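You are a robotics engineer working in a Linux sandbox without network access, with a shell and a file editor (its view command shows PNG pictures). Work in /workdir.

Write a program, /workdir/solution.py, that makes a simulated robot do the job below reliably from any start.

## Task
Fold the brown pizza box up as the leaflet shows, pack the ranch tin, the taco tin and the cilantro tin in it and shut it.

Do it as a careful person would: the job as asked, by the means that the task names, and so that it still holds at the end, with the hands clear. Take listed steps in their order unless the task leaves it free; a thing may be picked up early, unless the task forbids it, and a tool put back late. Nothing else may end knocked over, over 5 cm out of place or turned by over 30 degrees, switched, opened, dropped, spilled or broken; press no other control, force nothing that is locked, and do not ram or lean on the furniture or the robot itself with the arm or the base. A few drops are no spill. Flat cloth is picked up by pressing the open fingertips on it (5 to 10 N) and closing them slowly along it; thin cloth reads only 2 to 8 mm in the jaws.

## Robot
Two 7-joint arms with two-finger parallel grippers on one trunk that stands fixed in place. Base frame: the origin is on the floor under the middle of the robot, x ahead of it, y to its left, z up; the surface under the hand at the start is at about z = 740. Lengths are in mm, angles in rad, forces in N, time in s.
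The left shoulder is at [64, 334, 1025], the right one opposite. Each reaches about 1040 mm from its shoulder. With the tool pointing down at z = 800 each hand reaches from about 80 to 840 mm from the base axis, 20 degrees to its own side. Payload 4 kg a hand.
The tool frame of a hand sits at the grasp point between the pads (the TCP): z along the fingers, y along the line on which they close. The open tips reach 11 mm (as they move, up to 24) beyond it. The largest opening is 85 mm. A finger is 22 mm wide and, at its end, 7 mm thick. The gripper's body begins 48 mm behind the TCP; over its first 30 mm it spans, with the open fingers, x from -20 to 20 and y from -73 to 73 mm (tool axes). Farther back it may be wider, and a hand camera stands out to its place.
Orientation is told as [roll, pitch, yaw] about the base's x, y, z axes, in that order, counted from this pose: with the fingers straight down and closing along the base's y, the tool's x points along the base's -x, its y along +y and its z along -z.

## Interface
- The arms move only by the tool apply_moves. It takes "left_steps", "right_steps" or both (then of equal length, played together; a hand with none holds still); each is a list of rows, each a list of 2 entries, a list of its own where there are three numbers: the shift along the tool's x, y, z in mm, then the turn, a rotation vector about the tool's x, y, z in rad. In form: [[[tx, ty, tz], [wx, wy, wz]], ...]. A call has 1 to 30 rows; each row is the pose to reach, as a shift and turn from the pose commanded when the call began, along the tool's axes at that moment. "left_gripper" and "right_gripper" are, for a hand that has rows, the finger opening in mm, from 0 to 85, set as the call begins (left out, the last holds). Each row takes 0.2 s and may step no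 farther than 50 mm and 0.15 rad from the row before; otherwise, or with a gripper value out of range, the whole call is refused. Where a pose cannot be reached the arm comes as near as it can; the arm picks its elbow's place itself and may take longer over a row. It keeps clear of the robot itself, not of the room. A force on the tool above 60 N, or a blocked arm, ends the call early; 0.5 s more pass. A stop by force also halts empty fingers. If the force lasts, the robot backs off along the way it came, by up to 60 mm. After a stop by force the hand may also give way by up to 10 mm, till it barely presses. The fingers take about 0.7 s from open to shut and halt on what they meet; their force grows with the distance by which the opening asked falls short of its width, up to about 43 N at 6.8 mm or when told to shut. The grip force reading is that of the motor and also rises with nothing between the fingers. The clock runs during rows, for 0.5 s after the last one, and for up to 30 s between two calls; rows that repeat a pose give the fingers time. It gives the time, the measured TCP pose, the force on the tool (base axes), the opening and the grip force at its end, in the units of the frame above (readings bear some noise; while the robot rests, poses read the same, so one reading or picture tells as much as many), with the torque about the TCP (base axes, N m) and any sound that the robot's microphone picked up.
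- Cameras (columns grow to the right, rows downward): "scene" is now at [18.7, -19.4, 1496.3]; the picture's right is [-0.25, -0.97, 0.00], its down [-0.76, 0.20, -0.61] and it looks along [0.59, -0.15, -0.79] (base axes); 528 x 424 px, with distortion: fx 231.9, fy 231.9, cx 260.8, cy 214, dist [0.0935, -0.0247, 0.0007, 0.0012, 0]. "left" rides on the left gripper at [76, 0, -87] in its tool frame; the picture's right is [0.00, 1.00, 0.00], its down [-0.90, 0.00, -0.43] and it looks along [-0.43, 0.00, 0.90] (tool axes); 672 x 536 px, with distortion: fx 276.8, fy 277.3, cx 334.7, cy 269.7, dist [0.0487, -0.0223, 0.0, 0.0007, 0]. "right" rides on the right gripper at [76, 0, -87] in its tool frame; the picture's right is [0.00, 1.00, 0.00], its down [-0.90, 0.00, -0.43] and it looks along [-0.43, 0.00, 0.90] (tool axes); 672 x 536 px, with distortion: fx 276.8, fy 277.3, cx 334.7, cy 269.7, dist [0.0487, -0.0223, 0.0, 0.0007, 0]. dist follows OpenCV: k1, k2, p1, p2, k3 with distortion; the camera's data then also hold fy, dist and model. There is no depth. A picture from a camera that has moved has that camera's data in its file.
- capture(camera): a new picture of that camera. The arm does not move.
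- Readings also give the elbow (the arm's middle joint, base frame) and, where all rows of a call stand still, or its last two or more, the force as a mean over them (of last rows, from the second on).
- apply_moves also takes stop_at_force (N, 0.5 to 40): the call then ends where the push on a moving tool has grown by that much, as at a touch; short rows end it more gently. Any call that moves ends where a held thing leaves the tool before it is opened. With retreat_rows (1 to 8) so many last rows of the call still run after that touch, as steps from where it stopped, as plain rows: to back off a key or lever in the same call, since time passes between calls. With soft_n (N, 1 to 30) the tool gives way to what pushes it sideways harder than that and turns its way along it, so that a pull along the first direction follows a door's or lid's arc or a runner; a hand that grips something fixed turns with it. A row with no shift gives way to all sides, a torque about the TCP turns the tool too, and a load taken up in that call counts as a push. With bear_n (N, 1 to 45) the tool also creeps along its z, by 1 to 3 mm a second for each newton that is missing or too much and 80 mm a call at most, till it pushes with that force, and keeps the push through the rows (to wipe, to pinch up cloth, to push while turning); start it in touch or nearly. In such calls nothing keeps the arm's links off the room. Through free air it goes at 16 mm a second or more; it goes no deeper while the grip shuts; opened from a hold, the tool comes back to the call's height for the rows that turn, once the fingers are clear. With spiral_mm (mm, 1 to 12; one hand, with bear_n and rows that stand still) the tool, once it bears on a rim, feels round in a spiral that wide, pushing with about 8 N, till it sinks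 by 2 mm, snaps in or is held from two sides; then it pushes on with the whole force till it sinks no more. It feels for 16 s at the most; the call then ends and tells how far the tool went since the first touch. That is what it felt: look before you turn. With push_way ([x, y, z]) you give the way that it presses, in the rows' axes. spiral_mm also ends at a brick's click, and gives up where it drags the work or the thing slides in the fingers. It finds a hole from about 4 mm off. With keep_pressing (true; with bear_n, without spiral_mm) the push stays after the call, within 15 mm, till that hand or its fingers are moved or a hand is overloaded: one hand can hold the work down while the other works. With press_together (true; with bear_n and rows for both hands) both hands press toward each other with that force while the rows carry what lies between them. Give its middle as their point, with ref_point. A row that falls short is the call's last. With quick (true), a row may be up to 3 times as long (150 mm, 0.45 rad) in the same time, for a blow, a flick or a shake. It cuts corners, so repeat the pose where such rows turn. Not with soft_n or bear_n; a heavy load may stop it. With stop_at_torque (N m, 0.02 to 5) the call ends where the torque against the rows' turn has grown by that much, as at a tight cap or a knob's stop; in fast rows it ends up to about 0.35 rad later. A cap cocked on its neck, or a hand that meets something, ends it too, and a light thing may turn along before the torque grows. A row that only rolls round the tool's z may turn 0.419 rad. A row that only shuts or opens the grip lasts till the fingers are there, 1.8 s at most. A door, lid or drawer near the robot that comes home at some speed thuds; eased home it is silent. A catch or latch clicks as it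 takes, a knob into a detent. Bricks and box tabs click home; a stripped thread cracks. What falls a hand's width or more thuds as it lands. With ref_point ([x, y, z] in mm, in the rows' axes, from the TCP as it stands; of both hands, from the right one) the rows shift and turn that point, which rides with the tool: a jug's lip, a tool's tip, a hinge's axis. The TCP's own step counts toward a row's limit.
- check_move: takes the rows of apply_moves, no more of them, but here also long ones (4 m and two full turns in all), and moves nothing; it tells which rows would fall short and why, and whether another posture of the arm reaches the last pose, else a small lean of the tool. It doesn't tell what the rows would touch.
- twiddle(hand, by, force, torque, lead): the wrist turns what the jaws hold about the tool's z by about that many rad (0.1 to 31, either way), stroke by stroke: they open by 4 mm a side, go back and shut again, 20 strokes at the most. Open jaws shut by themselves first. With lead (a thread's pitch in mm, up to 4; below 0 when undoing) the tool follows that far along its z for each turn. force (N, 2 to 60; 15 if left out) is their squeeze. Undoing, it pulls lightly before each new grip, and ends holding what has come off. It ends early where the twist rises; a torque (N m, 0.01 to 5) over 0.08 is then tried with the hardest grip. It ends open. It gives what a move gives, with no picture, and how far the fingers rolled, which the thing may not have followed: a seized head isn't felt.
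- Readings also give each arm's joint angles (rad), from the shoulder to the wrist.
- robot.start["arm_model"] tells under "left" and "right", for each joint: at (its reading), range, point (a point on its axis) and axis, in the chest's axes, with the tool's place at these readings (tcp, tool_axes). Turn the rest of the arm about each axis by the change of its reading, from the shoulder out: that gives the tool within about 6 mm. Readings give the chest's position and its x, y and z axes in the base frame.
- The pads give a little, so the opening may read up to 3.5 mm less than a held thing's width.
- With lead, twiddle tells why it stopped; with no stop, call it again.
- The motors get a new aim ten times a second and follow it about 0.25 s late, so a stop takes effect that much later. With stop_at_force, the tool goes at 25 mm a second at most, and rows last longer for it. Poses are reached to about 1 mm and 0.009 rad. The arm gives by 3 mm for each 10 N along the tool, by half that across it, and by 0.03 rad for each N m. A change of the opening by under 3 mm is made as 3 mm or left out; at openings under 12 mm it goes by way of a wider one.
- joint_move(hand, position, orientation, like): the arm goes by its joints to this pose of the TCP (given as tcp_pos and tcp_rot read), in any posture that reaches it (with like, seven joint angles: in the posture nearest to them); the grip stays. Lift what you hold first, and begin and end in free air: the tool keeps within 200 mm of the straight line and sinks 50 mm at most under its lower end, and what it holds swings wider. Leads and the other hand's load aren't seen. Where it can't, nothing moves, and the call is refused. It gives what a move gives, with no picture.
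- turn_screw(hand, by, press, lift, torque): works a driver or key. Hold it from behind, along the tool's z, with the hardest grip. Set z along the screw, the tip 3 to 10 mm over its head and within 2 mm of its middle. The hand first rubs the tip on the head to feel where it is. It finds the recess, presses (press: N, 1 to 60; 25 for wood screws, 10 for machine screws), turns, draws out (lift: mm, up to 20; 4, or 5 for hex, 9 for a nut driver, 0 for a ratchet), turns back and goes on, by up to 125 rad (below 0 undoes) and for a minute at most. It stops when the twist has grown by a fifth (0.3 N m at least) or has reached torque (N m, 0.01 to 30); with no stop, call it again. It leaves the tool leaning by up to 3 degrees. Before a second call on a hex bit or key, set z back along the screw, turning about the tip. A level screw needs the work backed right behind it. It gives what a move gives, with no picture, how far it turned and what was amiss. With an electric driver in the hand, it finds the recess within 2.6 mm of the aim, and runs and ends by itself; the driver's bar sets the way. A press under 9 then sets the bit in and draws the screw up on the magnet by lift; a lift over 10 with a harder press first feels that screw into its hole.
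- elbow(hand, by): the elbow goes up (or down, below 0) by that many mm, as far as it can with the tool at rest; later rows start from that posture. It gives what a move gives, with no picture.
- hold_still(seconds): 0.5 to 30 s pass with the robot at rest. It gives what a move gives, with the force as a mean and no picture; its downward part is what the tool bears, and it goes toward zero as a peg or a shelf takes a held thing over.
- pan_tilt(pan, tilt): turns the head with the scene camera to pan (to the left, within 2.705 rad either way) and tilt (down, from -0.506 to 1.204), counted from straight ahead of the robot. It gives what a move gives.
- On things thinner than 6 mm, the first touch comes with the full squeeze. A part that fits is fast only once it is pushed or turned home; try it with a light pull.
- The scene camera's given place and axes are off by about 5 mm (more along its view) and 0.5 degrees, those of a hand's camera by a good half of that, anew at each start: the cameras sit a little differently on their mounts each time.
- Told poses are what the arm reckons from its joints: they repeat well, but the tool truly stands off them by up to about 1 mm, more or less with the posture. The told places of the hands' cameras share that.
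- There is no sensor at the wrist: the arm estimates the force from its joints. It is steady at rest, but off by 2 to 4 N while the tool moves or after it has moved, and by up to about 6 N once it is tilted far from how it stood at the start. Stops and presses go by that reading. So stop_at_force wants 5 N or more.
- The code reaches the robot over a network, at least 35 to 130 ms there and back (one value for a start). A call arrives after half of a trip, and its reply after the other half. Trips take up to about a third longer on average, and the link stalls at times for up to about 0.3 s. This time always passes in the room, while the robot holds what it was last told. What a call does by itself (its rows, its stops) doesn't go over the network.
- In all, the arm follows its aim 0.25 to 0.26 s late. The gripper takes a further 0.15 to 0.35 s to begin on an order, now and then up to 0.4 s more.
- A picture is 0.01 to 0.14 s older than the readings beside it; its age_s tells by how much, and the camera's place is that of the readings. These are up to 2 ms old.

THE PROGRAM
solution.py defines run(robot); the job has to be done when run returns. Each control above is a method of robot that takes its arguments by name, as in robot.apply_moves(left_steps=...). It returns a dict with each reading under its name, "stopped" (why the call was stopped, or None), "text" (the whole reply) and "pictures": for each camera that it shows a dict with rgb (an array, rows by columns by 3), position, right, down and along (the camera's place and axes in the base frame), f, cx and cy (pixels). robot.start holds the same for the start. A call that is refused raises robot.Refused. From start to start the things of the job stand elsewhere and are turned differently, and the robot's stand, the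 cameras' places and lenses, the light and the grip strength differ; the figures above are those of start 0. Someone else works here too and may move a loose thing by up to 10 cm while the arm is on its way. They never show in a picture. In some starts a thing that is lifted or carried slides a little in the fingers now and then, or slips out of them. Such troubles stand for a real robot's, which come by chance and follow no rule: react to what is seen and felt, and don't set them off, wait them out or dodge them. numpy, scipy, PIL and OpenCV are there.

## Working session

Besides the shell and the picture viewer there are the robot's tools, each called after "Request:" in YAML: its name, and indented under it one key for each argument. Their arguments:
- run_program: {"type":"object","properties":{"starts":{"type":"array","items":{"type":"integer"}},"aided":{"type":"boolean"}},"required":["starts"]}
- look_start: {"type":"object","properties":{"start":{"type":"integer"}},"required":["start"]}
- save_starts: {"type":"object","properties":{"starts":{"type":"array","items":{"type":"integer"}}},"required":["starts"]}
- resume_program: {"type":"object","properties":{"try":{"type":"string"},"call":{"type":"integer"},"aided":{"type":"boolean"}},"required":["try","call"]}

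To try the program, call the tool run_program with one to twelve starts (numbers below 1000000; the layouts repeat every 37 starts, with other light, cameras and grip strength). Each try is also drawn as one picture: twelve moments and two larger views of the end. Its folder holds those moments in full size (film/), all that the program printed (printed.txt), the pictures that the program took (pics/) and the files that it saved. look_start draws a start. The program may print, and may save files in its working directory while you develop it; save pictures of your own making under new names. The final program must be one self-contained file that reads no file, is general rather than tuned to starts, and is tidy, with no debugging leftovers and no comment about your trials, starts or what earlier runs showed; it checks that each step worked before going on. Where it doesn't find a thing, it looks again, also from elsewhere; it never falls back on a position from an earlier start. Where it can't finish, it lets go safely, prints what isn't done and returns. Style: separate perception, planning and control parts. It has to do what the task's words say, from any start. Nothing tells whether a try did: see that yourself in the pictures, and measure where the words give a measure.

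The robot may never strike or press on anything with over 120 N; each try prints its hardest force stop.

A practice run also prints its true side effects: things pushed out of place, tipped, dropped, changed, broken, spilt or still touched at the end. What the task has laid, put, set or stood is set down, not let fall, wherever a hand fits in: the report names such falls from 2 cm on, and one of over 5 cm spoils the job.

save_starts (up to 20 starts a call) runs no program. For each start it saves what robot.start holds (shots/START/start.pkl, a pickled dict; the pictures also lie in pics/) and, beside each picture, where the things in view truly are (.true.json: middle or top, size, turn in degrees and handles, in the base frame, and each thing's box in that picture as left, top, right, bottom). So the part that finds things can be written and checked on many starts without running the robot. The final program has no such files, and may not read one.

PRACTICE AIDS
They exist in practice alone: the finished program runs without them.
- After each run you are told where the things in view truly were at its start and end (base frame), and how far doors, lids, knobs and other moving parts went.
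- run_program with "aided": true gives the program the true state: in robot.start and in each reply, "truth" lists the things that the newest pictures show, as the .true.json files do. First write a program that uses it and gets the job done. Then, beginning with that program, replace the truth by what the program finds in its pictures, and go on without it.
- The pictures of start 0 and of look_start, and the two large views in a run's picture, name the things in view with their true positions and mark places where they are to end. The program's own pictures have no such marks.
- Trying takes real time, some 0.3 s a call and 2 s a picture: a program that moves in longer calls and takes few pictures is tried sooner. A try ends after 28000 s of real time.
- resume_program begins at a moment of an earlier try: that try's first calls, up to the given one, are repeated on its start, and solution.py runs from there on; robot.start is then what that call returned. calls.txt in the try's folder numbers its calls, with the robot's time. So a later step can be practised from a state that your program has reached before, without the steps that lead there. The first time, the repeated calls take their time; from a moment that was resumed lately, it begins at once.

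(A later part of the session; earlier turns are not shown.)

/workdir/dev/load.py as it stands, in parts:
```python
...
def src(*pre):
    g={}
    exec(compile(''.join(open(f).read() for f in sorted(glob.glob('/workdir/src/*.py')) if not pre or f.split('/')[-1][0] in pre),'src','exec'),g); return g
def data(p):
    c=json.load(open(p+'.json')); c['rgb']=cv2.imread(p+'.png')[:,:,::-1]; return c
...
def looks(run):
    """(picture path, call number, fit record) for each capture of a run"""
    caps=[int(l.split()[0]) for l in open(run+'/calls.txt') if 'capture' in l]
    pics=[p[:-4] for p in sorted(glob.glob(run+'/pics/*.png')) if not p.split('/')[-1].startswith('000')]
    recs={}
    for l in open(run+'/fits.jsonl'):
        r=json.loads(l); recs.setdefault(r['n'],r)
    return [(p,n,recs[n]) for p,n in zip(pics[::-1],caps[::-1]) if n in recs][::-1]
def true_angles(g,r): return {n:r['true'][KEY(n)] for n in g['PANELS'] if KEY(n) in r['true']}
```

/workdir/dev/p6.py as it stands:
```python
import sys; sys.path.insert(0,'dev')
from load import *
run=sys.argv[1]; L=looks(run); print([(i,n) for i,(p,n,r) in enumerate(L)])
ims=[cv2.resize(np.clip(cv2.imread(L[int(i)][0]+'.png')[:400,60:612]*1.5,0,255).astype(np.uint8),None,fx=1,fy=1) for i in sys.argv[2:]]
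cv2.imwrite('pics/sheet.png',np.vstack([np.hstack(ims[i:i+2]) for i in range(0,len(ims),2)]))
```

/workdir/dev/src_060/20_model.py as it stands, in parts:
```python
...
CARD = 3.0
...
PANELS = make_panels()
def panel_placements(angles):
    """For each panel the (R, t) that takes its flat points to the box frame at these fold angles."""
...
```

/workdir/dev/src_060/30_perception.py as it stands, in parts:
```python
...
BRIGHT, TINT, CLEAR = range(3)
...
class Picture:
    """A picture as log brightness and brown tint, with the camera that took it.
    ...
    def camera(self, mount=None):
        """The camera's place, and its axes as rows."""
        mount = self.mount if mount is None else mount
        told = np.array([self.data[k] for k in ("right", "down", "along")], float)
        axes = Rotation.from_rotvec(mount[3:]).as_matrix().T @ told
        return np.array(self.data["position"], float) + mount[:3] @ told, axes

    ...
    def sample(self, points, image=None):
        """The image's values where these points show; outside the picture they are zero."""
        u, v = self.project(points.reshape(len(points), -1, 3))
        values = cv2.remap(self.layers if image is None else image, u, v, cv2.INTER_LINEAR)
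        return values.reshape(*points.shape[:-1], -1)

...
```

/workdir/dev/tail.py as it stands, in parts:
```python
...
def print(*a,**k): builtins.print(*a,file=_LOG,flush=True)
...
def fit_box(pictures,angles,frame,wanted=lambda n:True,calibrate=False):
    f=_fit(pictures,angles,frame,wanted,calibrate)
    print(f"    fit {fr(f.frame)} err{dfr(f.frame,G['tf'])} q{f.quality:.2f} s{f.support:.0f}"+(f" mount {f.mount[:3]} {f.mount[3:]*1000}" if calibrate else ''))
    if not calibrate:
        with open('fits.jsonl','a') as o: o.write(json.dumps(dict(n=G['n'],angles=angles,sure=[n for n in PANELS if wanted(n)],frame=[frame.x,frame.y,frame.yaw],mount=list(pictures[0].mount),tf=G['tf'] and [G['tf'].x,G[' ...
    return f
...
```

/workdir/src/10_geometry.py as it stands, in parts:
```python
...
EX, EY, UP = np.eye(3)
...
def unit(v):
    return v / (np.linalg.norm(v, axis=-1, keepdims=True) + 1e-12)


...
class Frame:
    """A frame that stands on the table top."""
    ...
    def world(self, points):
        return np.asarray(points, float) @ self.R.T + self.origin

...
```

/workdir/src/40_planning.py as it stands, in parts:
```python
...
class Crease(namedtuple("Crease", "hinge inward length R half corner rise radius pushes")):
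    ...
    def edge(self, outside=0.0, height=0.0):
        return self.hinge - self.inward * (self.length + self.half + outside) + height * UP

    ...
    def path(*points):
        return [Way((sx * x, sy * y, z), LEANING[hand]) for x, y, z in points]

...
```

```bash
cd /workdir; for s in 0 2 13 24 32; do ./S 066 $s 6 18 | sed -n 6,18p | cut -c1-130; echo; done
```

```text
116 229.2 raise_edge<roll_front R[-1.1 -195.6 -0.2] F[1 -8 2] g0
117 231.2 push_along<raise_edge R[-1.1 -194.8 -0.3] F[1 -13 0] g0
118 235.4 push_along<raise_edge R[-1.2 -173.1 47.7] F[-1 -6 1] g0 fw=5 top=35 in=15
119 237.2 raise_edge<roll_front R[-0.5 -207. 9.1] F[0 1 1] g0 fw=-0 top=12 in=-1
120 241.8 roll_front R[0.9 -112.5 88.7] F[1 -2 0] g0 fw=55 top=40 in=8
121 242.6 brace<roll_front L[-0.6 13.3 5.1] F[1 -1 34] g0
122 246.2 roll_front R[2.3 -70.1 33.7] F[-2 -3 8] g45 fw=91 top=80 in=40
123 247.6 roll_front R[1.9 -72.2 21.8] F[2 -1 4] g35 Nfe=91 Ffe=92 fw=89 top=97
124 249.1 roll_front R[1.1 -74.4 10.8] F[-1 -2 1] g28 in=56 STOP stopped in row 3 (right hand): the held thing left the tool; the 
125 250.1 roll_front L[-0.6 13.6 5.1] F[2 0 33] g0 R[0.9 -75.6 6.8] F[2 3 4] g28 in=60
126 252.1 roll_front R[0.8 -83.9 7.6] F[0 -3 6] g9 Ffe=90 top=70 in=110
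127 253.3 roll_front R[0.6 -83.9 7.6] F[3 4 -1] g9
128 255.0 release<roll_front L[-0.6 12.8 91. ] F[0 -1 0] g0

116 219.4 raise_edge<roll_front R[-0.8 -195.9 0.2] F[0 -7 5] g0
117 221.3 push_along<raise_edge R[-1. -195.2 0.5] F[-1 -14 5] g0
118 225.5 push_along<raise_edge R[-1.5 -170.8 47.2] F[-3 -6 3] g0 fw=2 top=42 in=15
119 227.3 raise_edge<roll_front R[-1.5 -207.3 8.7] F[0 2 -1] g0 fw=1 top=16 in=-1
120 231.8 roll_front R[0.4 -111.7 89.3] F[1 -2 0] g0 fw=66 top=29 in=6
121 232.6 brace<roll_front L[-0.4 13.9 4.8] F[1 0 35] g0
122 236.1 roll_front R[1.1 -69. 36.2] F[-2 -4 9] g45 fw=91 top=98 in=14
123 237.5 roll_front R[1.4 -71.1 23.1] F[2 1 6] g34 Nfe=93 Ffe=93 in=37
124 238.8 roll_front R[1.9 -75.7 10.3] F[-1 -2 8] g26 in=58
125 240.8 roll_front R[2. -78.2 10.3] F[0 -3 7] g22 Nfe=90 Ffe=90 fw=89 top=89 in=74
126 242.8 roll_front R[1.6 -78.7 10.3] F[-1 -4 7] g20 top=83 in=82
127 244.7 roll_front R[1.6 -78.9 10.3] F[-1 -4 6] g20 top=82 in=84
128 246.7 roll_front R[1.9 -84. 10.5] F[-1 -7 3] g9 fw=90 top=71 in=109

117 226.2 raise_edge<roll_front R[-1.4 -196.4 -0.2] F[1 -7 2] g0
118 228.1 push_along<raise_edge R[-1.3 -195.8 -0.3] F[0 -12 3] g0
119 232.3 push_along<raise_edge R[-1.6 -173.2 47.6] F[0 -7 4] g0 fw=5 top=37 in=15
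120 234.1 raise_edge<roll_front R[1.3 -208.1 10.9] F[2 -1 1] g0 fw=0 top=12 in=-1
121 238.6 roll_front R[0.2 -112.5 88.3] F[1 -1 2] g0 fw=54 top=43 in=7
122 239.4 brace<roll_front L[0.2 14.2 5.3] F[1 3 34] g0
123 242.9 roll_front R[1.4 -70. 33.9] F[0 -4 11] g45 Nfe=94 fw=91 top=98 in=16
124 244.3 roll_front R[1.4 -71.9 22.8] F[2 -2 6] g35 in=36
125 245.6 roll_front R[1.2 -75.6 7.3] F[2 -2 7] g28 Nfe=92 Ffe=92 in=57
126 247.6 roll_front R[1.1 -80. 7.6] F[3 -3 3] g20 Nfe=90 Ffe=90 fw=89 top=81 in=86
127 250.1 roll_front R[1. -84.8 7.4] F[1 -7 7] g9 fw=90 top=71 in=109
128 251.2 roll_front R[0.9 -84.9 7.4] F[3 0 0] g9
129 252.9 release<roll_front L[-0.4 13.9 91.3] F[-1 2 1] g0

109 206.6 raise_edge<roll_front R[-0.8 -196.5 -0.4] F[2 -7 1] g0
110 208.5 push_along<raise_edge R[-1. -195.6 -0.2] F[3 -13 -1] g0
111 212.7 push_along<raise_edge R[-0.8 -168.3 48.4] F[-2 -6 3] g0 fw=2 top=44 in=15
112 214.6 raise_edge<roll_front R[-0.7 -207.9 9.4] F[1 0 -1] g0 fw=1 top=17 in=-1
113 219.9 roll_front R[1. -112.2 88.5] F[1 -1 -1] g0 fw=66 top=29 in=5
114 220.7 brace<roll_front L[-0.9 15.4 5. ] F[1 1 36] g0
115 224.3 roll_front R[2. -69.6 32.4] F[2 -3 5] g46 fw=91 top=84 in=37
116 226.1 roll_front R[2.3 -71.3 22.5] F[2 -1 1] g35 Nfe=92 Ffe=92 top=97 in=38 STOP stopped in row 4 (right hand): the held thing
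117 226.9 roll_front L[-0.9 15.7 4.9] F[-3 3 36] g0 R[2.5 -71.6 22.2] F[2 2 3] g35
118 228.2 roll_front R[2.5 -75.4 7.5] F[2 3 2] g27 in=58
119 230.2 roll_front R[1.9 -84.2 8.3] F[1 -3 3] g9 Nfe=90 Ffe=90 top=71 in=109
120 231.3 roll_front R[1.9 -84.1 8.3] F[5 3 -4] g9
121 232.9 release<roll_front L[1.7 14.2 91.2] F[1 1 0] g0

108 216.0 raise_edge<roll_front R[-0.3 -195.9 -0.1] F[1 -7 4] g0
109 218.0 push_along<raise_edge R[-0.3 -195.2 -0.1] F[1 -13 3] g0
110 222.1 push_along<raise_edge R[-0.6 -171.1 46.5] F[1 -6 3] g0 fw=2 top=42 in=15
111 223.9 raise_edge<roll_front R[0.7 -207.9 10.5] F[0 0 0] g0 top=16 in=-1
112 228.4 roll_front R[-0.2 -111.2 88.4] F[0 -1 0] g0 fw=64 top=33 in=6
113 229.2 brace<roll_front L[-0.2 14. 5.4] F[1 2 31] g0
114 232.8 roll_front R[2.1 -69.7 34.6] F[-2 -5 9] g45 fw=90 top=79 in=38
115 234.2 roll_front R[1.8 -72.9 22.7] F[0 0 4] g34 Nfe=90 Ffe=91 fw=89 top=97 in=41
116 235.8 roll_front R[1.3 -75.2 7.8] F[0 0 0] g28 in=59 STOP stopped in row 4 (right hand): the held thing left the tool; the com
117 236.6 roll_front L[0.4 13.5 5.4] F[3 0 29] g0 R[1.4 -75.3 7. ] F[1 1 4] g27
118 238.6 roll_front R[1.2 -84.1 8.1] F[0 -4 4] g9 Ffe=90 fw=90 top=71 in=109
119 239.7 roll_front R[1.1 -84.1 8.1] F[4 2 -3] g9
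120 241.2 release<roll_front L[0.9 13.9 90.4] F[1 0 -2] g0 box(584.7,-23.1,-0.8)
```

```bash
cd /workdir; python3 - <<'E'
import sys; sys.path.insert(0,'dev')
from load import *
run='runs/066_start13'; L=looks(run)
for i,(p,n,r) in enumerate(L):
    print(i,n,p[-14:],{k.replace('right','F').replace('left','N'):round(v) for k,v in r['true'].items() if abs(v)>3})
E
grep -h "ELB-[6-9]" runs/066_start2/log.txt | cut -c1-140
```

```text
0 6 /pics/009_left {}
1 9 /pics/013_left {}
2 12 /pics/016_left {}
3 15 pics/020_right {}
4 18 pics/024_right {}
5 21 pics/028_right {}
6 25 pics/033_right {}
7 33 pics/042_right {}
8 41 pics/052_right {}
9 44 pics/055_right {}
10 63 pics/080_right {'F side': 91, 'F front ear': -35, 'F back ear': -35}
11 78 pics/098_right {'N side': 89, 'F side': 91, 'N front ear': -29, 'F front ear': -35, 'N back ear': -29, 'F back ear': -35}
12 81 /pics/102_left {'N side': 89, 'F side': 91, 'N front ear': -29, 'F front ear': -35, 'N back ear': -29, 'F back ear': -35}
13 93 /pics/116_left {'N side': 80, 'F side': 82, 'N front ear': -27, 'F front ear': -33, 'N back ear': 97, 'F back ear': 97}
14 95 pics/119_right {'N side': 80, 'F side': 82, 'N front ear': -27, 'F front ear': -33, 'N back ear': 97, 'F back ear': 97}
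15 112 pics/139_right {'N side': 90, 'F side': 92, 'N front ear': 95, 'F front ear': 94, 'N back ear': 97, 'F back ear': 97}
16 134 pics/164_right {'N side': 90, 'F side': 91, 'N front ear': 90, 'F front ear': 90, 'N back ear': 97, 'F back ear': 97, 'front wall': 90, 'wall top': 75, 'inner wall': 104}
17 137 pics/168_right {'N side': 90, 'F side': 91, 'N front ear': 90, 'F front ear': 90, 'N back ear': 97, 'F back ear': 97, 'front wall': 89, 'wall top': 86, 'inner wall': 93}
18 154 /pics/187_left {'N side': 90, 'F side': 91, 'N front ear': 90, 'F front ear': 90, 'N back ear': 96, 'F back ear': 97, 'front wall': 89, 'wall top': 86, 'inner wall': 94}
19 191 /pics/229_left {'N side': 90, 'F side': 91, 'N front ear': 90, 'F front ear': 90, 'N back ear': 96, 'F back ear': 96, 'front wall': 89, 'wall top': 86, 'inner wall': 94, 'N lid wing': 96, 'F lid wing': 97, 'lid flap': 64}
20 193 pics/231_right {'N side': 90, 'F side': 91, 'N front ear': 90, 'F front ear': 90, 'N back ear': 96, 'F back ear': 96, 'front wall': 89, 'wall top': 86, 'inner wall': 94, 'N lid wing': 96, 'F lid wing': 97, 'lid flap': 64}
21 216 pics/256_right {'N side': 90, 'F side': 91, 'N front ear': 90, 'F front ear': 90, 'N back ear': 96, 'F back ear': 96, 'front wall': 89, 'wall top': 85, 'inner wall': 94, 'back wall': 35, 'lid': 4, 'N lid wing': 96, 'F lid wing': 97, 'lid flap': 64}
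22 222 pics/262_right {'N side': 90, 'F side': 91, 'N front ear': 90, 'F front ear': 90, 'N back ear': 96, 'F back ear': 96, 'front wall': 89, 'wall top': 85, 'inner wall': 94, 'back wall': 35, 'lid': 4, 'N lid wing': 96, 'F lid wing': 97, 'lid flap': 64}
23 233 pics/274_right {'N side': 90, 'F side': 91, 'N front ear': 90, 'F front ear': 90, 'N back ear': 96, 'F back ear': 96, 'front wall': 89, 'wall top': 85, 'inner wall': 94, 'back wall': 35, 'lid': 4, 'N lid wing': 96, 'F lid wing': 97, 'lid flap': 64}
24 239 pics/280_right {'N side': 90, 'F side': 91, 'N front ear': 90, 'F front ear': 90, 'N back ear': 96, 'F back ear': 96, 'front wall': 89, 'wall top': 85, 'inner wall': 94, 'back wall': 34, 'lid': 4, 'N lid wing': 96, 'F lid wing': 97, 'lid flap': 64}
25 249 pics/291_right {'N side': 90, 'F side': 91, 'N front ear': 90, 'F front ear': 90, 'N back ear': 96, 'F back ear': 96, 'front wall': 89, 'wall top': 85, 'inner wall': 94, 'back wall': 34, 'lid': 4, 'N lid wing': 96, 'F lid wing': 97, 'lid flap': 64}
26 255 pics/297_right {'N side': 90, 'F side': 91, 'N front ear': 90, 'F front ear': 90, 'N back ear': 96, 'F back ear': 96, 'front wall': 89, 'wall top': 85, 'inner wall': 94, 'back wall': 34, 'lid': 4, 'N lid wing': 96, 'F lid wing': 97, 'lid flap': 64}
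27 259 pics/301_right {'N side': 90, 'F side': 91, 'N front ear': 90, 'F front ear': 90, 'N back ear': 96, 'F back ear': 96, 'front wall': 89, 'wall top': 85, 'inner wall': 94, 'back wall': 34, 'lid': 4, 'N lid wing': 96, 'F lid wing': 97, 'lid flap': 64}
28 281 pics/324_right {'N side': 90, 'F side': 91, 'N front ear': 90, 'F front ear': 90, 'N back ear': 96, 'F back ear': 95, 'front wall': 89, 'wall top': 90, 'inner wall': 89, 'back wall': 88, 'lid': 94, 'N lid wing': 96, 'F lid wing': 97, 'lid flap': 86}
29 283 pics/326_right {'N side': 90, 'F side': 91, 'N front ear': 90, 'F front ear': 90, 'N back ear': 96, 'F back ear': 95, 'front wall': 89, 'wall top': 90, 'inner wall': 89, 'back wall': 88, 'lid': 94, 'N lid wing': 96, 'F lid wing': 97, 'lid flap': 86}
144 277.1 swing_lid_up<raise_back R[-0.4 -86.2 10.3] F[-1 0 4] g9 ELB-64 box(497.9,-63.6,-0.3) tilt11
199 404.7 swing_lid_up<raise_lid R[0. -85.6 10.3] F[0 1 4] g9 ELB-65
215 437.8 carry<place_tin R[46. -165.5 47.2] F[-2 1 -2] g51 ELB-67 ra[44 -165 52]
231 458.3 carry<place_tin R[1.1 -164.5 46.9] F[-1 2 -2] g52 ELB-65 ta[-4 -165 54]tilt1
233 460.2 look<place_tin R[1. -164.7 96.9] F[-1 1 -3] g52 ELB-83 ta[-4 -165 104]tilt1
250 482.4 carry<place_tin R[-43. -165.3 46.4] F[-1 -1 -1] g51 ELB-60 ci[-50 -165 54]
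```

```bash
cd /workdir; python3 dev/p6.py runs/066_start13 11 13 14 15 19 28 >/dev/null
```

```text
(no output)
```

View /workdir/pics/sheet.png

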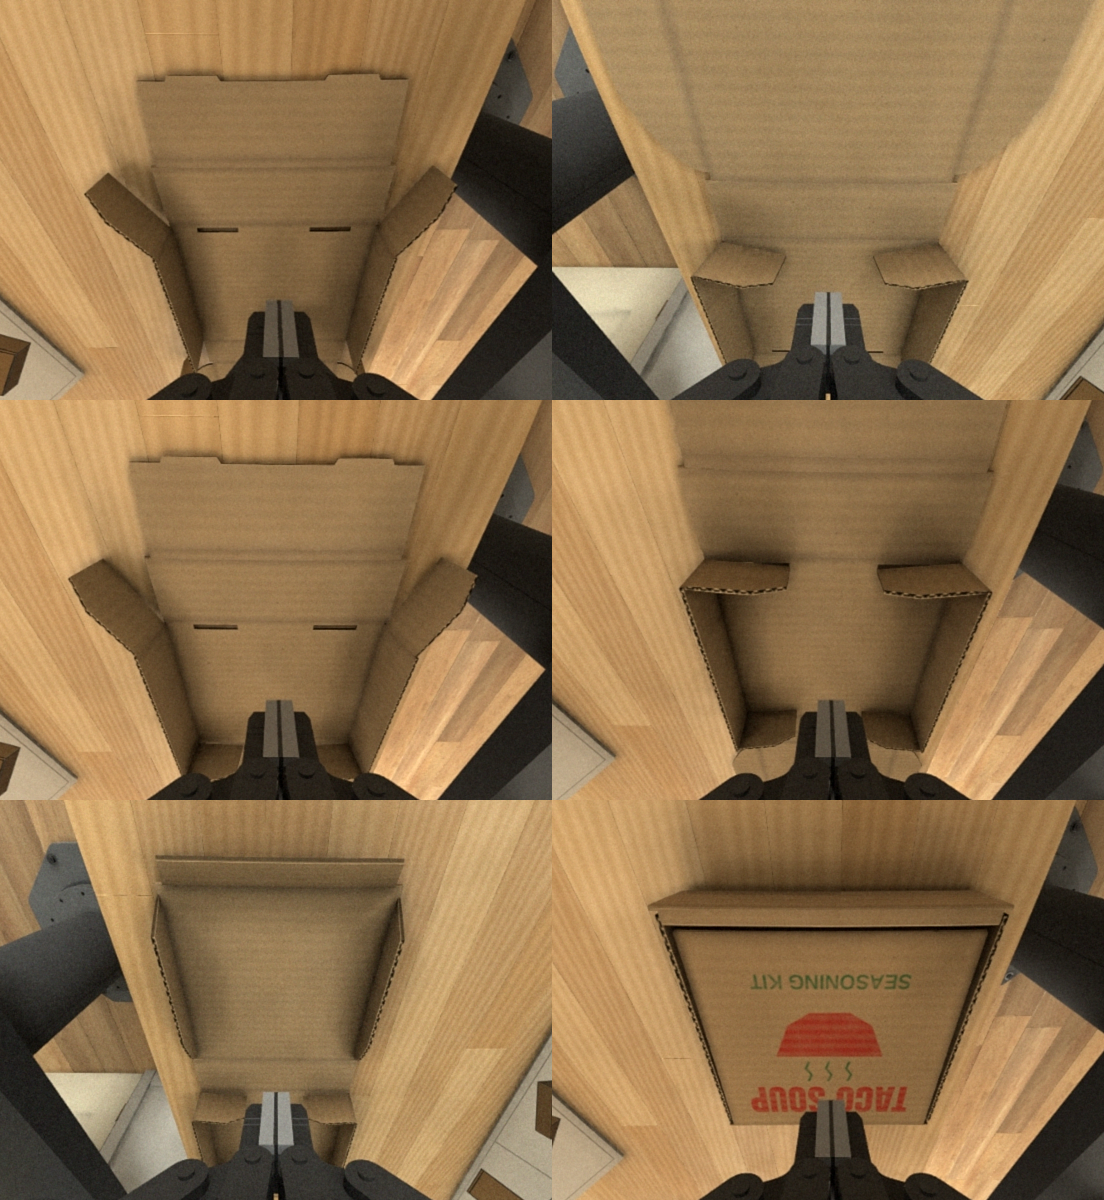

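```bash
cd /workdir; cat > dev/p7.py <<'E'
import sys; sys.path.insert(0,'dev')
from load import *
g=src('1','2','3'); globals().update(g)
def flute(picture,frame,angles,name,period=7.6):
    panel=PANELS[name]; R,t=panel_placements(angles)[name]
    c=np.array([(x,y,CARD/2) for x,y in panel.outline])
    i=max(panel.cuts,key=lambda i:abs(c[i+1,1]-c[i,1])*(abs(c[i+1,0]-c[i,0])<1))
    a,b=c[i],c[i+1]; L=np.linalg.norm(b-a); s=np.arange(2,L-2,period/8)
    pts=a+unit(b-a)*s[:,None]
    pts=pts[None]+np.array([-1,0,1.])[:,None,None]*0.6*UP
    v=picture.sample(frame.world(pts@R.T+t))[...,BRIGHT]
    w=v*np.exp(2j*np.pi*s/period)
    k=np.convolve(np.ones(8),np.ones(24))/192
    k=np.convolve(np.ones(8),np.ones(16))/128
    z=np.array([np.abs(np.convolve(r,k,'valid')) for r in w])*2
    return np.median(z.max(0))
if __name__=='__main__':
  run=sys.argv[1]; L=looks(run)
  for i in map(int,sys.argv[2].split(',')):
    p,n,r=L[i]; pic=Picture(data(p),np.array(r['mount'])); A=true_angles(g,r); F=Frame(*r['tf'])
    for name in sys.argv[3].split(','):
        cand=np.arange(-50 if 'ear' in name else 0,126,4)
        print(i,name,round(A[name]),' '.join('%d:%d'%(a,100*flute(pic,F,{**A,name:a},name)) for a in cand))
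E
python3 dev/p7.py runs/066_start13 9,11,13,15 "far side,near side"; python3 dev/p7.py runs/066_start13 11,15 "far front ear"; python3 dev/p7.py runs/066_start13 12,13 "far back ear";  python3 dev/p7.py runs/066_start13 18,19 "far wing,near wing"
```

```text
9 far side 0 0:1 4:0 8:0 12:0 16:1 20:0 24:0 28:0 32:0 36:0 40:0 44:0 48:0 52:0 56:0 60:0 64:0 68:1 72:1 76:1 80:1 84:1 88:1 92:1 96:1 100:1 104:1 108:1 112:1 116:1 120:1 124:1
9 near side 0 -50:1 -46:1 -42:2 -38:1 -34:1 -30:2 -26:1 -22:1 -18:1 -14:1 -10:1 -6:1 -2:2 2:1 6:0 10:0 14:0 18:0 22:0 26:0 30:0 34:1 38:1 42:0 46:0 50:0 54:0 58:0 62:0 66:1 70:1 74:1 78:1 82:1 86:1 90:1 94:1 98:2 102:1 106:1 110:2 114:1 118:1 122:1
11 far side 91 0:0 4:0 8:0 12:0 16:0 20:0 24:0 28:0 32:0 36:0 40:0 44:0 48:0 52:0 56:0 60:0 64:0 68:0 72:1 76:0 80:1 84:1 88:1 92:17 96:2 100:2 104:3 108:3 112:3 116:4 120:2 124:2
11 near side 89 -50:2 -46:1 -42:1 -38:1 -34:2 -30:11 -26:1 -22:1 -18:1 -14:1 -10:1 -6:1 -2:1 2:1 6:1 10:0 14:0 18:0 22:1 26:1 30:1 34:1 38:1 42:1 46:1 50:1 54:0 58:0 62:1 66:0 70:1 74:1 78:0 82:1 86:5 90:12 94:2 98:2 102:3 106:2 110:2 114:3 118:2 122:2
13 far side 82 0:0 4:1 8:1 12:1 16:1 20:1 24:0 28:0 32:0 36:0 40:0 44:1 48:1 52:1 56:1 60:1 64:1 68:1 72:1 76:1 80:21 84:4 88:3 92:3 96:3 100:2 104:2 108:3 112:4 116:3 120:2 124:3
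13 near side 80 -50:2 -46:2 -42:1 -38:1 -34:1 -30:2 -26:2 -22:1 -18:2 -14:9 -10:1 -6:1 -2:1 2:1 6:1 10:0 14:1 18:1 22:1 26:1 30:1 34:1 38:1 42:1 46:1 50:1 54:1 58:1 62:1 66:1 70:1 74:1 78:14 82:3 86:3 90:3 94:3 98:3 102:2 106:2 110:3 114:4 118:2 122:3
15 far side 92 0:0 4:0 8:0 12:0 16:0 20:0 24:0 28:1 32:1 36:0 40:0 44:0 48:0 52:0 56:1 60:1 64:0 68:0 72:0 76:0 80:0 84:0 88:1 92:37 96:2 100:2 104:3 108:4 112:4 116:6 120:4 124:3
15 near side 90 -50:3 -46:2 -42:2 -38:2 -34:2 -30:3 -26:14 -22:3 -18:0 -14:0 -10:1 -6:2 -2:1 2:1 6:1 10:1 14:1 18:1 22:0 26:0 30:1 34:1 38:1 42:1 46:0 50:0 54:1 58:1 62:1 66:1 70:1 74:1 78:1 82:1 86:1 90:27 94:2 98:2 102:2 106:3 110:3 114:3 118:2 122:2
11 far front ear -35 -50:4 -46:3 -42:3 -38:2 -34:21 -30:26 -26:8 -22:3 -18:4 -14:4 -10:4 -6:3 -2:2 2:2 6:1 10:2 14:1 18:2 22:1 26:4 30:3 34:2 38:3 42:3 46:4 50:3 54:4 58:5 62:5 66:4 70:5 74:6 78:5 82:7 86:6 90:6 94:5 98:7 102:8 106:7 110:7 114:6 118:5 122:4
15 far front ear 94 -50:3 -46:2 -42:2 -38:2 -34:2 -30:1 -26:0 -22:0 -18:2 -14:1 -10:0 -6:0 -2:1 2:2 6:0 10:0 14:1 18:1 22:1 26:1 30:1 34:3 38:4 42:8 46:8 50:4 54:3 58:1 62:2 66:2 70:2 74:3 78:2 82:6 86:28 90:60 94:13 98:17 102:16 106:15 110:11 114:16 118:13 122:12
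12 far back ear -35 -50:3 -46:3 -42:13 -38:42 -34:38 -30:7 -26:2 -22:2 -18:2 -14:2 -10:2 -6:1 -2:1 2:1 6:2 10:1 14:2 18:2 22:2 26:2 30:2 34:3 38:2 42:3 46:4 50:4 54:4 58:5 62:3 66:4 70:9 74:9 78:5 82:5 86:8 90:8 94:8 98:7 102:6 106:4 110:4 114:5 118:3 122:4
13 far back ear 97 -50:1 -46:0 -42:0 -38:0 -34:0 -30:1 -26:1 -22:1 -18:1 -14:1 -10:1 -6:0 -2:0 2:1 6:1 10:1 14:1 18:1 22:1 26:2 30:3 34:3 38:3 42:2 46:1 50:1 54:2 58:1 62:1 66:1 70:1 74:2 78:3 82:2 86:6 90:24 94:31 98:27 102:5 106:3 110:2 114:2 118:2 122:1
18 far wing 0 0:2 4:1 8:1 12:0 16:1 20:0 24:0 28:0 32:0 36:0 40:1 44:1 48:1 52:1 56:2 60:2 64:1 68:1 72:1 76:1 80:2 84:2 88:1 92:1 96:2 100:1 104:1 108:2 112:1 116:2 120:1 124:1
18 near wing 0 -50:1 -46:1 -42:2 -38:2 -34:1 -30:1 -26:1 -22:1 -18:2 -14:1 -10:2 -6:1 -2:2 2:1 6:1 10:1 14:1 18:1 22:0 26:0 30:0 34:1 38:1 42:1 46:1 50:1 54:1 58:1 62:1 66:2 70:2 74:2 78:1 82:1 86:2 90:1 94:1 98:2 102:1 106:1 110:1 114:2 118:1 122:2
19 far wing 97 0:1 4:1 8:1 12:0 16:0 20:0 24:0 28:0 32:0 36:0 40:0 44:0 48:0 52:0 56:1 60:1 64:1 68:0 72:1 76:1 80:1 84:1 88:1 92:2 96:54 100:2 104:3 108:3 112:5 116:2 120:3 124:3
19 near wing 96 -50:28 -46:1 -42:1 -38:1 -34:0 -30:1 -26:1 -22:1 -18:1 -14:1 -10:1 -6:0 -2:1 2:1 6:1 10:1 14:1 18:1 22:2 26:2 30:3 34:2 38:1 42:1 46:1 50:1 54:1 58:1 62:1 66:1 70:1 74:1 78:1 82:1 86:1 90:1 94:29 98:7 102:1 106:3 110:2 114:3 118:2 122:2
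```

```bash
cd /workdir; cat > src/32_folds.py <<'E'
FLUTE_PITCH = 7.6


def flute_contrast(picture, frame, angles, name):
    """How strongly the flutes of a panel's cut edge show where these angles put that edge."""
    R, t = panel_placements(angles)[name]
    corners = np.array([(x, y, CARD / 2) for x, y in PANELS[name].outline])
    a, b = corners[np.abs(corners[:, 0]) == np.abs(corners[:, 0]).max()]
    along = np.arange(1, np.linalg.norm(b - a) - 1, FLUTE_PITCH / 8)
    line = frame.world((a + unit(b - a) * along[:, None]) @ R.T + t)
    bright = picture.sample(line[None])[0, :, BRIGHT]
    window = np.convolve(np.ones(8), np.ones(24)) / 96
    return np.median(np.abs(np.convolve(bright * np.exp(2j * np.pi * along / FLUTE_PITCH), window, "valid")))


def measure_fluted(picture, frame, angles, name):
    """The angle of a side, an ear or a wing; None if its cut edge does not face the camera."""
    candidates = np.arange(-60 if name.endswith(" ear") else 30, 126, 1.0)
    contrast = gaussian_filter1d([flute_contrast(picture, frame, {**angles, name: a}, name) for a in candidates], 0.7)
    if contrast.max() < max(0.06, 4 * np.median(contrast)):
        return None, contrast.max(), np.median(contrast)
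    return float(candidates[contrast.argmax()]), contrast.max(), np.median(contrast)


E
cat > dev/p8.py <<'E'
import sys; sys.path.insert(0,'dev')
from load import *
g=src('1','2','3'); globals().update(g)
for run in sys.argv[1:]:
    print(run)
    for i,(p,n,r) in enumerate(looks(run)):
        A=true_angles(g,r); uns=[k for k in PANELS if k not in r['sure'] and k.split()[-1] in('side','ear','wing')]
        if 'back wall' not in r['sure'] or not uns: continue
        if 'left' in p: uns=[k for k in uns if 'front' not in k]
        else: uns=[k for k in uns if 'back' not in k]
        pic=Picture(data(p),np.array(r['mount'])); B=dict(r['angles'])
        F=fit_box([pic],B,Frame(*r['frame']),lambda n:n in r['sure']).frame
        s=''
        for name in sorted(uns,key=lambda k:'side' not in k):
            a,c,m=measure_fluted(pic,F,B,name)
            if a is not None: B[name]=a
            s+=f" | {''.join(w[0] for w in name.split())} {A.get(name,0):.0f}>{a and int(a)} {100*c:.0f}/{100*m:.0f}"
        print(i,s)
E
time python3 dev/p8.py runs/066_start{0,2,24,32,36} runs/065_start{8,16}
```

```text
runs/066_start0
9  | fs 0>None 1/1 | ns 0>None 1/1 | ffe 0>None 2/1 | nfe 0>9 14/2
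10  | fs 91>91 17/0 | ffe -35>-33 25/3
11  | ns 90>90 18/1 | nfe -29>-27 30/2
12  | fbe -35>-37 45/2 | nbe -29>-31 41/2
13  | fs 81>81 21/1 | ns 80>79 20/1 | fbe 97>96 39/1 | nbe 97>95 26/1
14  | fs 81>79 13/1 | ns 80>81 13/1 | ffe -31>-30 21/1 | nfe -28>-24 25/1
15  | fs 92>92 25/0 | ns 90>90 26/1 | ffe 97>92 38/2 | nfe 95>89 44/2
18  | fw 0>None 1/1 | nw 0>None 3/1
19  | fw 97>104 31/0 | nw 96>101 34/1
runs/066_start2
9  | fs 0>None 1/1 | ns 0>None 1/1 | ffe 0>None 2/1 | nfe 0>None 2/1
10  | fs 91>90 8/1 | ffe -35>-33 12/2
11  | ns 90>None 4/1 | nfe -31>-33 13/1
12  | fbe -35>-38 63/2 | nbe -31>-34 35/2
13  | fs 82>82 38/1 | ns 74>73 17/1 | fbe 96>98 51/1 | nbe 96>95 31/7
14  | fs 82>None 5/1 | ns 74>None 3/1 | ffe -34>-27 8/1 | nfe -31>-34 8/1
15  | fs 92>92 13/1 | ns 90>89 7/1 | ffe 95>89 22/2 | nfe 94>87 22/2
18  | fw 0>None 2/1 | nw 0>58 7/1
19  | fw 96>104 41/1 | nw 97>102 39/2
runs/066_start24
8  | fs 0>None 1/1 | ns 0>None 2/1 | ffe 0>None 4/1 | nfe 0>None 3/1
9  | fs 91>90 43/1 | ffe -36>-34 47/3
10  | ns 89>88 42/1 | nfe -28>-26 52/2
11  | fbe -36>-39 49/2 | nbe -28>-31 31/2
12  | fs 82>82 26/1 | ns 80>79 25/1 | fbe 96>97 37/1 | nbe 96>95 29/1
13  | fs 82>80 35/1 | ns 80>81 36/1 | ffe -36>-35 53/2 | nfe -28>-25 46/1
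14  | fs 92>91 52/1 | ns 89>89 46/1 | ffe 94>90 54/3 | nfe 95>89 50/2
17  | fw 0>None 2/1 | nw 0>None 1/1
18  | fw 97>105 29/0 | nw 97>104 25/0
runs/066_start32
9  | fs 0>None 1/0 | ns 0>None 1/1 | ffe 0>None 2/1 | nfe 0>None 4/1
10  | fs 91>91 14/0 | ffe -36>-34 21/3
11  | ns 89>87 9/1 | nfe -29>-28 18/2
12  | fbe -36>-37 50/2 | nbe -29>-31 36/3
13  | fs 82>81 22/1 | ns 74>73 11/1 | fbe 97>95 34/1 | nbe 96>94 21/4
14  | fs 82>83 11/1 | ns 74>71 6/1 | ffe -34>-30 18/1 | nfe -29>-29 12/1
15  | fs 92>92 18/0 | ns 90>88 13/1 | ffe 95>90 35/1 | nfe 94>88 45/5
18  | fw 0>None 1/1 | nw 0>None 5/1
19  | fw 96>105 27/1 | nw 97>103 26/2
runs/066_start36
8  | fs 0>None 1/1 | ns 0>None 1/1 | ffe 0>None 2/1 | nfe 0>None 3/1
9  | fs 91>89 13/1 | ffe -35>-32 19/2
10  | ns 89>87 11/1 | nfe -28>-27 21/2
11  | fbe -35>-36 27/2 | nbe -28>-31 19/2
12  | fs 82>81 14/1 | ns 75>75 7/1 | fbe 97>95 22/1 | nbe 96>96 13/2
13  | fs 82>83 13/1 | ns 75>73 9/1 | ffe -33>-29 21/2 | nfe -28>-27 14/1
14  | fs 92>93 25/1 | ns 90>87 19/1 | ffe 95>90 35/2 | nfe 93>87 40/4
17  | fw 0>None 1/1 | nw 0>None 3/1
18  | fw 96>106 17/0 | nw 97>103 21/2
runs/065_start8
18  | fs 0>None 1/0 | ns 0>None 1/0 | ffe 0>None 2/1 | nfe 0>None 4/1
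19  | fs 91>90 20/0 | ffe -36>-33 28/3
20  | ns 90>88 26/0 | nfe -29>-27 38/1
21  | fbe -35>-33 36/3 | nbe -29>-25 33/2
22  | fs 81>80 21/1 | ns 80>81 19/1 | fbe 97>83 24/1 | nbe 97>92 26/1
23  | fs 81>81 26/1 | ns 80>79 30/1 | fbe 97>98 40/1 | nbe 97>94 28/2
24  | fs 81>81 16/0 | ns 80>79 18/1 | ffe -29>-25 24/1 | nfe -28>-27 32/1
25  | fs 92>90 28/0 | ns 90>90 33/0 | ffe 95>89 34/2 | nfe 95>89 42/1
28  | fw 0>None 1/1 | nw 0>None 2/1
29  | fw 97>106 24/1 | nw 97>102 33/1
runs/065_start16
14  | fs 0>None 1/1 | ns 0>None 1/1 | ffe 0>None 2/1 | nfe 0>4 9/2
15  | fs 91>91 11/1 | ffe -35>-33 15/2
16  | ns 89>88 8/1 | nfe -27>-25 15/2
17  | fbe -35>-37 31/2 | nbe -27>-30 20/2
18  | fs 82>81 13/1 | ns 75>74 6/1 | fbe 97>96 25/1 | nbe 96>96 14/3
19  | fs 82>83 8/1 | ns 75>None 6/1 | ffe -33>-31 14/2 | nfe -27>-27 12/2
20  | fs 92>92 17/1 | ns 90>89 11/1 | ffe 95>90 31/2 | nfe 95>89 33/4
real	0m20.677s
user	0m26.120s
sys	0m0.174s
```

```bash
cd /workdir; grep -n "stands_on_board" -A12 dev/src_060/34_table.py | head -30; for s in 0 32; do ./S 066 $s 11 42 | cut -c1-150; done
```

```text
84:def stands_on_board(picture, foot):
85-    """Whether the ground about a tin is the grey board rather than wood or card."""
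86-    around = np.linspace(0, 2 * np.pi, 48, endpoint=False)
87-    ring = picture.sample((foot + 42 * np.c_[np.cos(around), np.sin(around), 0 * around])[None])[0]
88-    lit = ring[ring[:, BRIGHT] > 3.9]
89-    return len(lit) == 0 or np.mean(lit[:, TINT] < GREY_TINT) > 0.4
90-
91-
== 11 packing the ranch tin call 204
205 425.3 rise<go_over R[-0.1 -86.9 99.9] F[1 1 1] g36
206 430.9 travel<go_over R[87.3 -310.3 156.9] F[0 3 1] g68 ELB-25
207 432.4 travel<go_over elbow R[87.4 -310.1 157.2] F[1 2 0] g68 q[-0.3 0.6 -0.3 1.6 0.3 0.9 2.4]
    tin ranch h8.0 [ 579.6 -451.5  748. ] like 0.97 ([579.0, -451.0, 758.0], 0)
    grip (-60, 10) crowding 0.0
209 434.4 travel<pick_tin R[87. -370.6 74.9] F[1 1 1] g68
    tin cilantro h8.0 [ 760.  -451.6  748. ] like 0.94 ([759.0, -450.0, 758.0], 0)
    tin taco h8.0 [ 670.4 -434.4  748. ] like 0.89 ([669.0, -435.0, 758.0], 0)
    tin ranch h8.0 [ 580.1 -451.2  748. ] like 0.97 ([579.0, -451.0, 758.0], 0)
    tin ranch h1.5 [ 582.  -454.7  741.5] like 0.96 ([579.0, -451.0, 758.0], 0)
211 435.6 pick_tin<pack R[87.2 -370.9 37.6] F[-1 0 -1] g68
212 437.5 touch_down<pick_tin R[86.9 -370.5 16. ] F[-1 0 0] g68
213 439.7 grip<pick_tin R[87.2 -371. 12.3] F[-1 0 0] g52
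214 440.7 carry<pick_tin R[86.8 -368.8 44.2] F[1 -1 -1] g52 ra[86 -366 50]
215 443.5 carry<place_tin R[-43.4 -164.9 45.7] F[2 -1 -1] g52 ra[-47 -165 51]
    fit (495.9,-85.8,-0.9) err(-1.4,-1.9,-0.0) q0.80 s22
217 445.8 carry<place_tin R[-43. -17.6 32.4] F[1 0 0] g52 ra[-47 -17 38]
219 448.2 touch_down<place_tin R[-43.3 -17.4 7.3] F[0 -1 1] g52 ra[-47 -17 13] STOP stopped in row 8 (right hand): the force on the tool changed by as
220 450.0 grip<place_tin R[-43.2 -17.6 9.4] F[-1 -1 -1] g62
221 451.4 rise<place_tin R[-43.6 -17.2 120.5] F[0 1 0] g62
    fit (496.1,-85.2,-1.3) err(-1.2,-1.3,-0.4) q0.69 s42
    tin ranch h3.0 [ 452.8 -103.   743. ] like 0.90 ([450.0, -102.0, 753.0], 0)
== 12 packing the taco tin call 222
223 454.4 travel<go_over R[179.7 -301.5 158.3] F[0 1 0] g68
224 455.8 travel<go_over elbow R[179.8 -301.3 158.7] F[-1 1 0] g68 q[-0.1 0.7 0. 1.3 0.1 1. 2.6]
    tin taco h8.0 [ 669.8 -435.6  748. ] like 0.92 ([669.0, -435.0, 758.0], 0)
    grip (-60, 10) crowding 0.0
226 457.8 travel<pick_tin R[181.6 -347.5 77.5] F[1 0 -1] g68
    tin cilantro h8.0 [ 758.1 -450.1  748. ] like 0.87 ([759.0, -450.0, 758.0], 0)
    tin taco h8.0 [ 670.1 -435.4  748. ] like 0.94 ([669.0, -435.0, 758.0], 0)
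    tin taco h1.5 [ 672.1 -438.8  741.5] like 0.97 ([669.0, -435.0, 758.0], 0)
228 459.2 pick_tin<pack R[184.6 -349.9 33.6] F[1 2 0] g68
229 461.1 touch_down<pick_tin R[184.5 -350. 10.7] F[0 2 1] g68
230 463.3 grip<pick_tin R[185.5 -350.9 10.1] F[0 1 5] g52 ta[184 -346 18] ci[281 -356 18]
231 464.3 carry<pick_tin R[185. -350.2 38.6] F[2 0 0] g52 ta[183 -345 46]
232 467.0 carry<place_tin R[1.6 -165.7 46.1] F[1 0 1] g52 ta[-3 -165 54]
    fit (496.2,-86.0,-1.0) err(-1.1,-2.2,-0.2) q0.79 s17
234 470.0 carry<place_tin R[1.8 37.8 32.2] F[0 1 0] g52 ta[-3 38 40]tilt1
236 472.4 touch_down<place_tin R[2. 38. 5.5] F[0 0 1] g52 ta[-3 39 13] STOP stopped in row 8 (right hand): the force on the tool changed by as much as
237 474.2 grip<place_tin R[0.8 38.1 7.6] F[0 0 1] g61
238 475.6 rise<place_tin R[-0.8 37.5 120.4] F[0 1 -1] g61
== 11 packing the ranch tin call 194
195 411.9 travel<go_over R[136.3 -356.3 158.4] F[0 1 -2] g68
196 413.3 travel<go_over elbow R[136. -356.1 158.2] F[1 1 -1] g68 q[-0.3 0.9 -0.3 1. 0.3 1.1 2.6]
    tin ranch h8.0 [ 750.6 -499.   748. ] like 0.97 ([750.0, -498.0, 758.0], 0)
    grip (-60, 10) crowding 0.0
198 415.2 travel<pick_tin R[169.6 -419.1 78. ] F[-1 1 -1] g68
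    tin cilantro h8.0 [ 919.7 -434.6  748. ] like 0.95 ([918.0, -433.0, 758.0], 0)
    tin taco h8.0 [ 829.9 -451.5  748. ] like 0.93 ([828.0, -451.0, 758.0], 0)
    tin ranch h8.0 [ 750.9 -498.8  748. ] like 0.97 ([750.0, -498.0, 758.0], 0)
    tin ranch h1.5 [ 753.  -502.2  741.5] like 0.96 ([750.0, -498.0, 758.0], 0)
200 416.5 pick_tin<pack R[169.8 -418.9 39. ] F[0 1 -1] g68
201 419.0 touch_down<pick_tin R[169.6 -419. 17.9] F[1 1 0] g68
202 421.1 grip<pick_tin R[170. -419.6 14.2] F[1 1 0] g52
203 422.1 carry<pick_tin R[169.6 -418.5 45.6] F[1 2 -2] g52 ra[168 -416 49]
204 425.0 carry<place_tin R[-42.6 -165.2 47.3] F[0 1 -2] g52 ra[-45 -165 51]
    fit (585.0,-81.0,-1.0) err(-0.8,-1.8,-0.0) q0.75 s18
206 427.4 carry<place_tin R[-42.5 -18.5 32.8] F[1 1 0] g52 ra[-46 -19 37]
208 429.7 touch_down<place_tin R[-42.5 -18.5 9. ] F[1 1 0] g52 ra[-46 -19 13] STOP stopped in row 8 (right hand): the force on the tool changed by as 
209 431.4 grip<place_tin R[-42.9 -18.5 11.1] F[1 1 0] g62
210 433.6 rise<place_tin R[-42.8 -18.4 118.8] F[1 1 -1] g62
    fit (585.3,-80.3,-1.5) err(-0.6,-1.2,-0.5) q0.65 s39
    tin ranch h3.0 [542.3 -99.  743. ] like 0.89 ([539.0, -99.0, 753.0], 0)
== 12 packing the taco tin call 211
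212 437.0 travel<go_over R[143.3 -352.1 156.4] F[0 1 -2] g69
213 438.1 travel<go_over elbow R[143.4 -351.4 156.3] F[0 1 0] g68 q[-0.2 0.9 -0.1 1. 0.2 1.1 2.7]
    tin taco h8.0 [ 829.4 -452.2  748. ] like 0.89 ([828.0, -451.0, 758.0], 0)
    grip (-40, 18) crowding 0.0
215 439.6 travel<pick_tin R[253.6 -364.8 76.3] F[0 1 -2] g68
    tin cilantro h8.0 [ 919.6 -433.2  748. ] like 0.89 ([918.0, -433.0, 758.0], 0)
    tin taco h8.0 [ 830.  -450.9  748. ] like 0.93 ([828.0, -451.0, 758.0], 0)
    tin taco h1.5 [ 833.7 -453.9  741.5] like 0.96 ([828.0, -451.0, 758.0], 0)
217 441.1 pick_tin<pack R[257.9 -366.3 30.6] F[1 1 -1] g68
218 442.8 touch_down<pick_tin R[258.2 -366.3 11.3] F[0 1 2] g69
219 445.8 grip<pick_tin R[260.9 -366.4 11.5] F[-1 0 4] g51 ta[254 -361 18]
220 446.7 carry<pick_tin R[258.2 -366.8 35.6] F[2 1 -3] g51 ta[252 -362 42]
221 450.3 carry<place_tin R[0.8 -164.8 48.4] F[0 2 0] g51 ta[-7 -165 55]tilt3
    fit (587.1,-81.4,-1.4) err(1.3,-2.3,-0.4) q0.76 s18
223 453.1 carry<place_tin R[1.1 33.6 34.2] F[1 1 -2] g51 ta[-6 33 41]tilt3
225 455.4 touch_down<place_tin R[1.5 34.5 7.3] F[1 2 2] g51 ta[-6 34 14]tilt3 STOP stopped in row 8 (right hand): the force on the tool changed by as 
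226 457.0 grip<place_tin R[0.5 33.5 9.4] F[0 1 0] g61
227 458.5 rise<place_tin R[-0. 32.9 120.6] F[0 1 -1] g61
    fit (585.2,-79.7,-0.9) err(-0.7,-0.6,0.0) q0.77 s57
```

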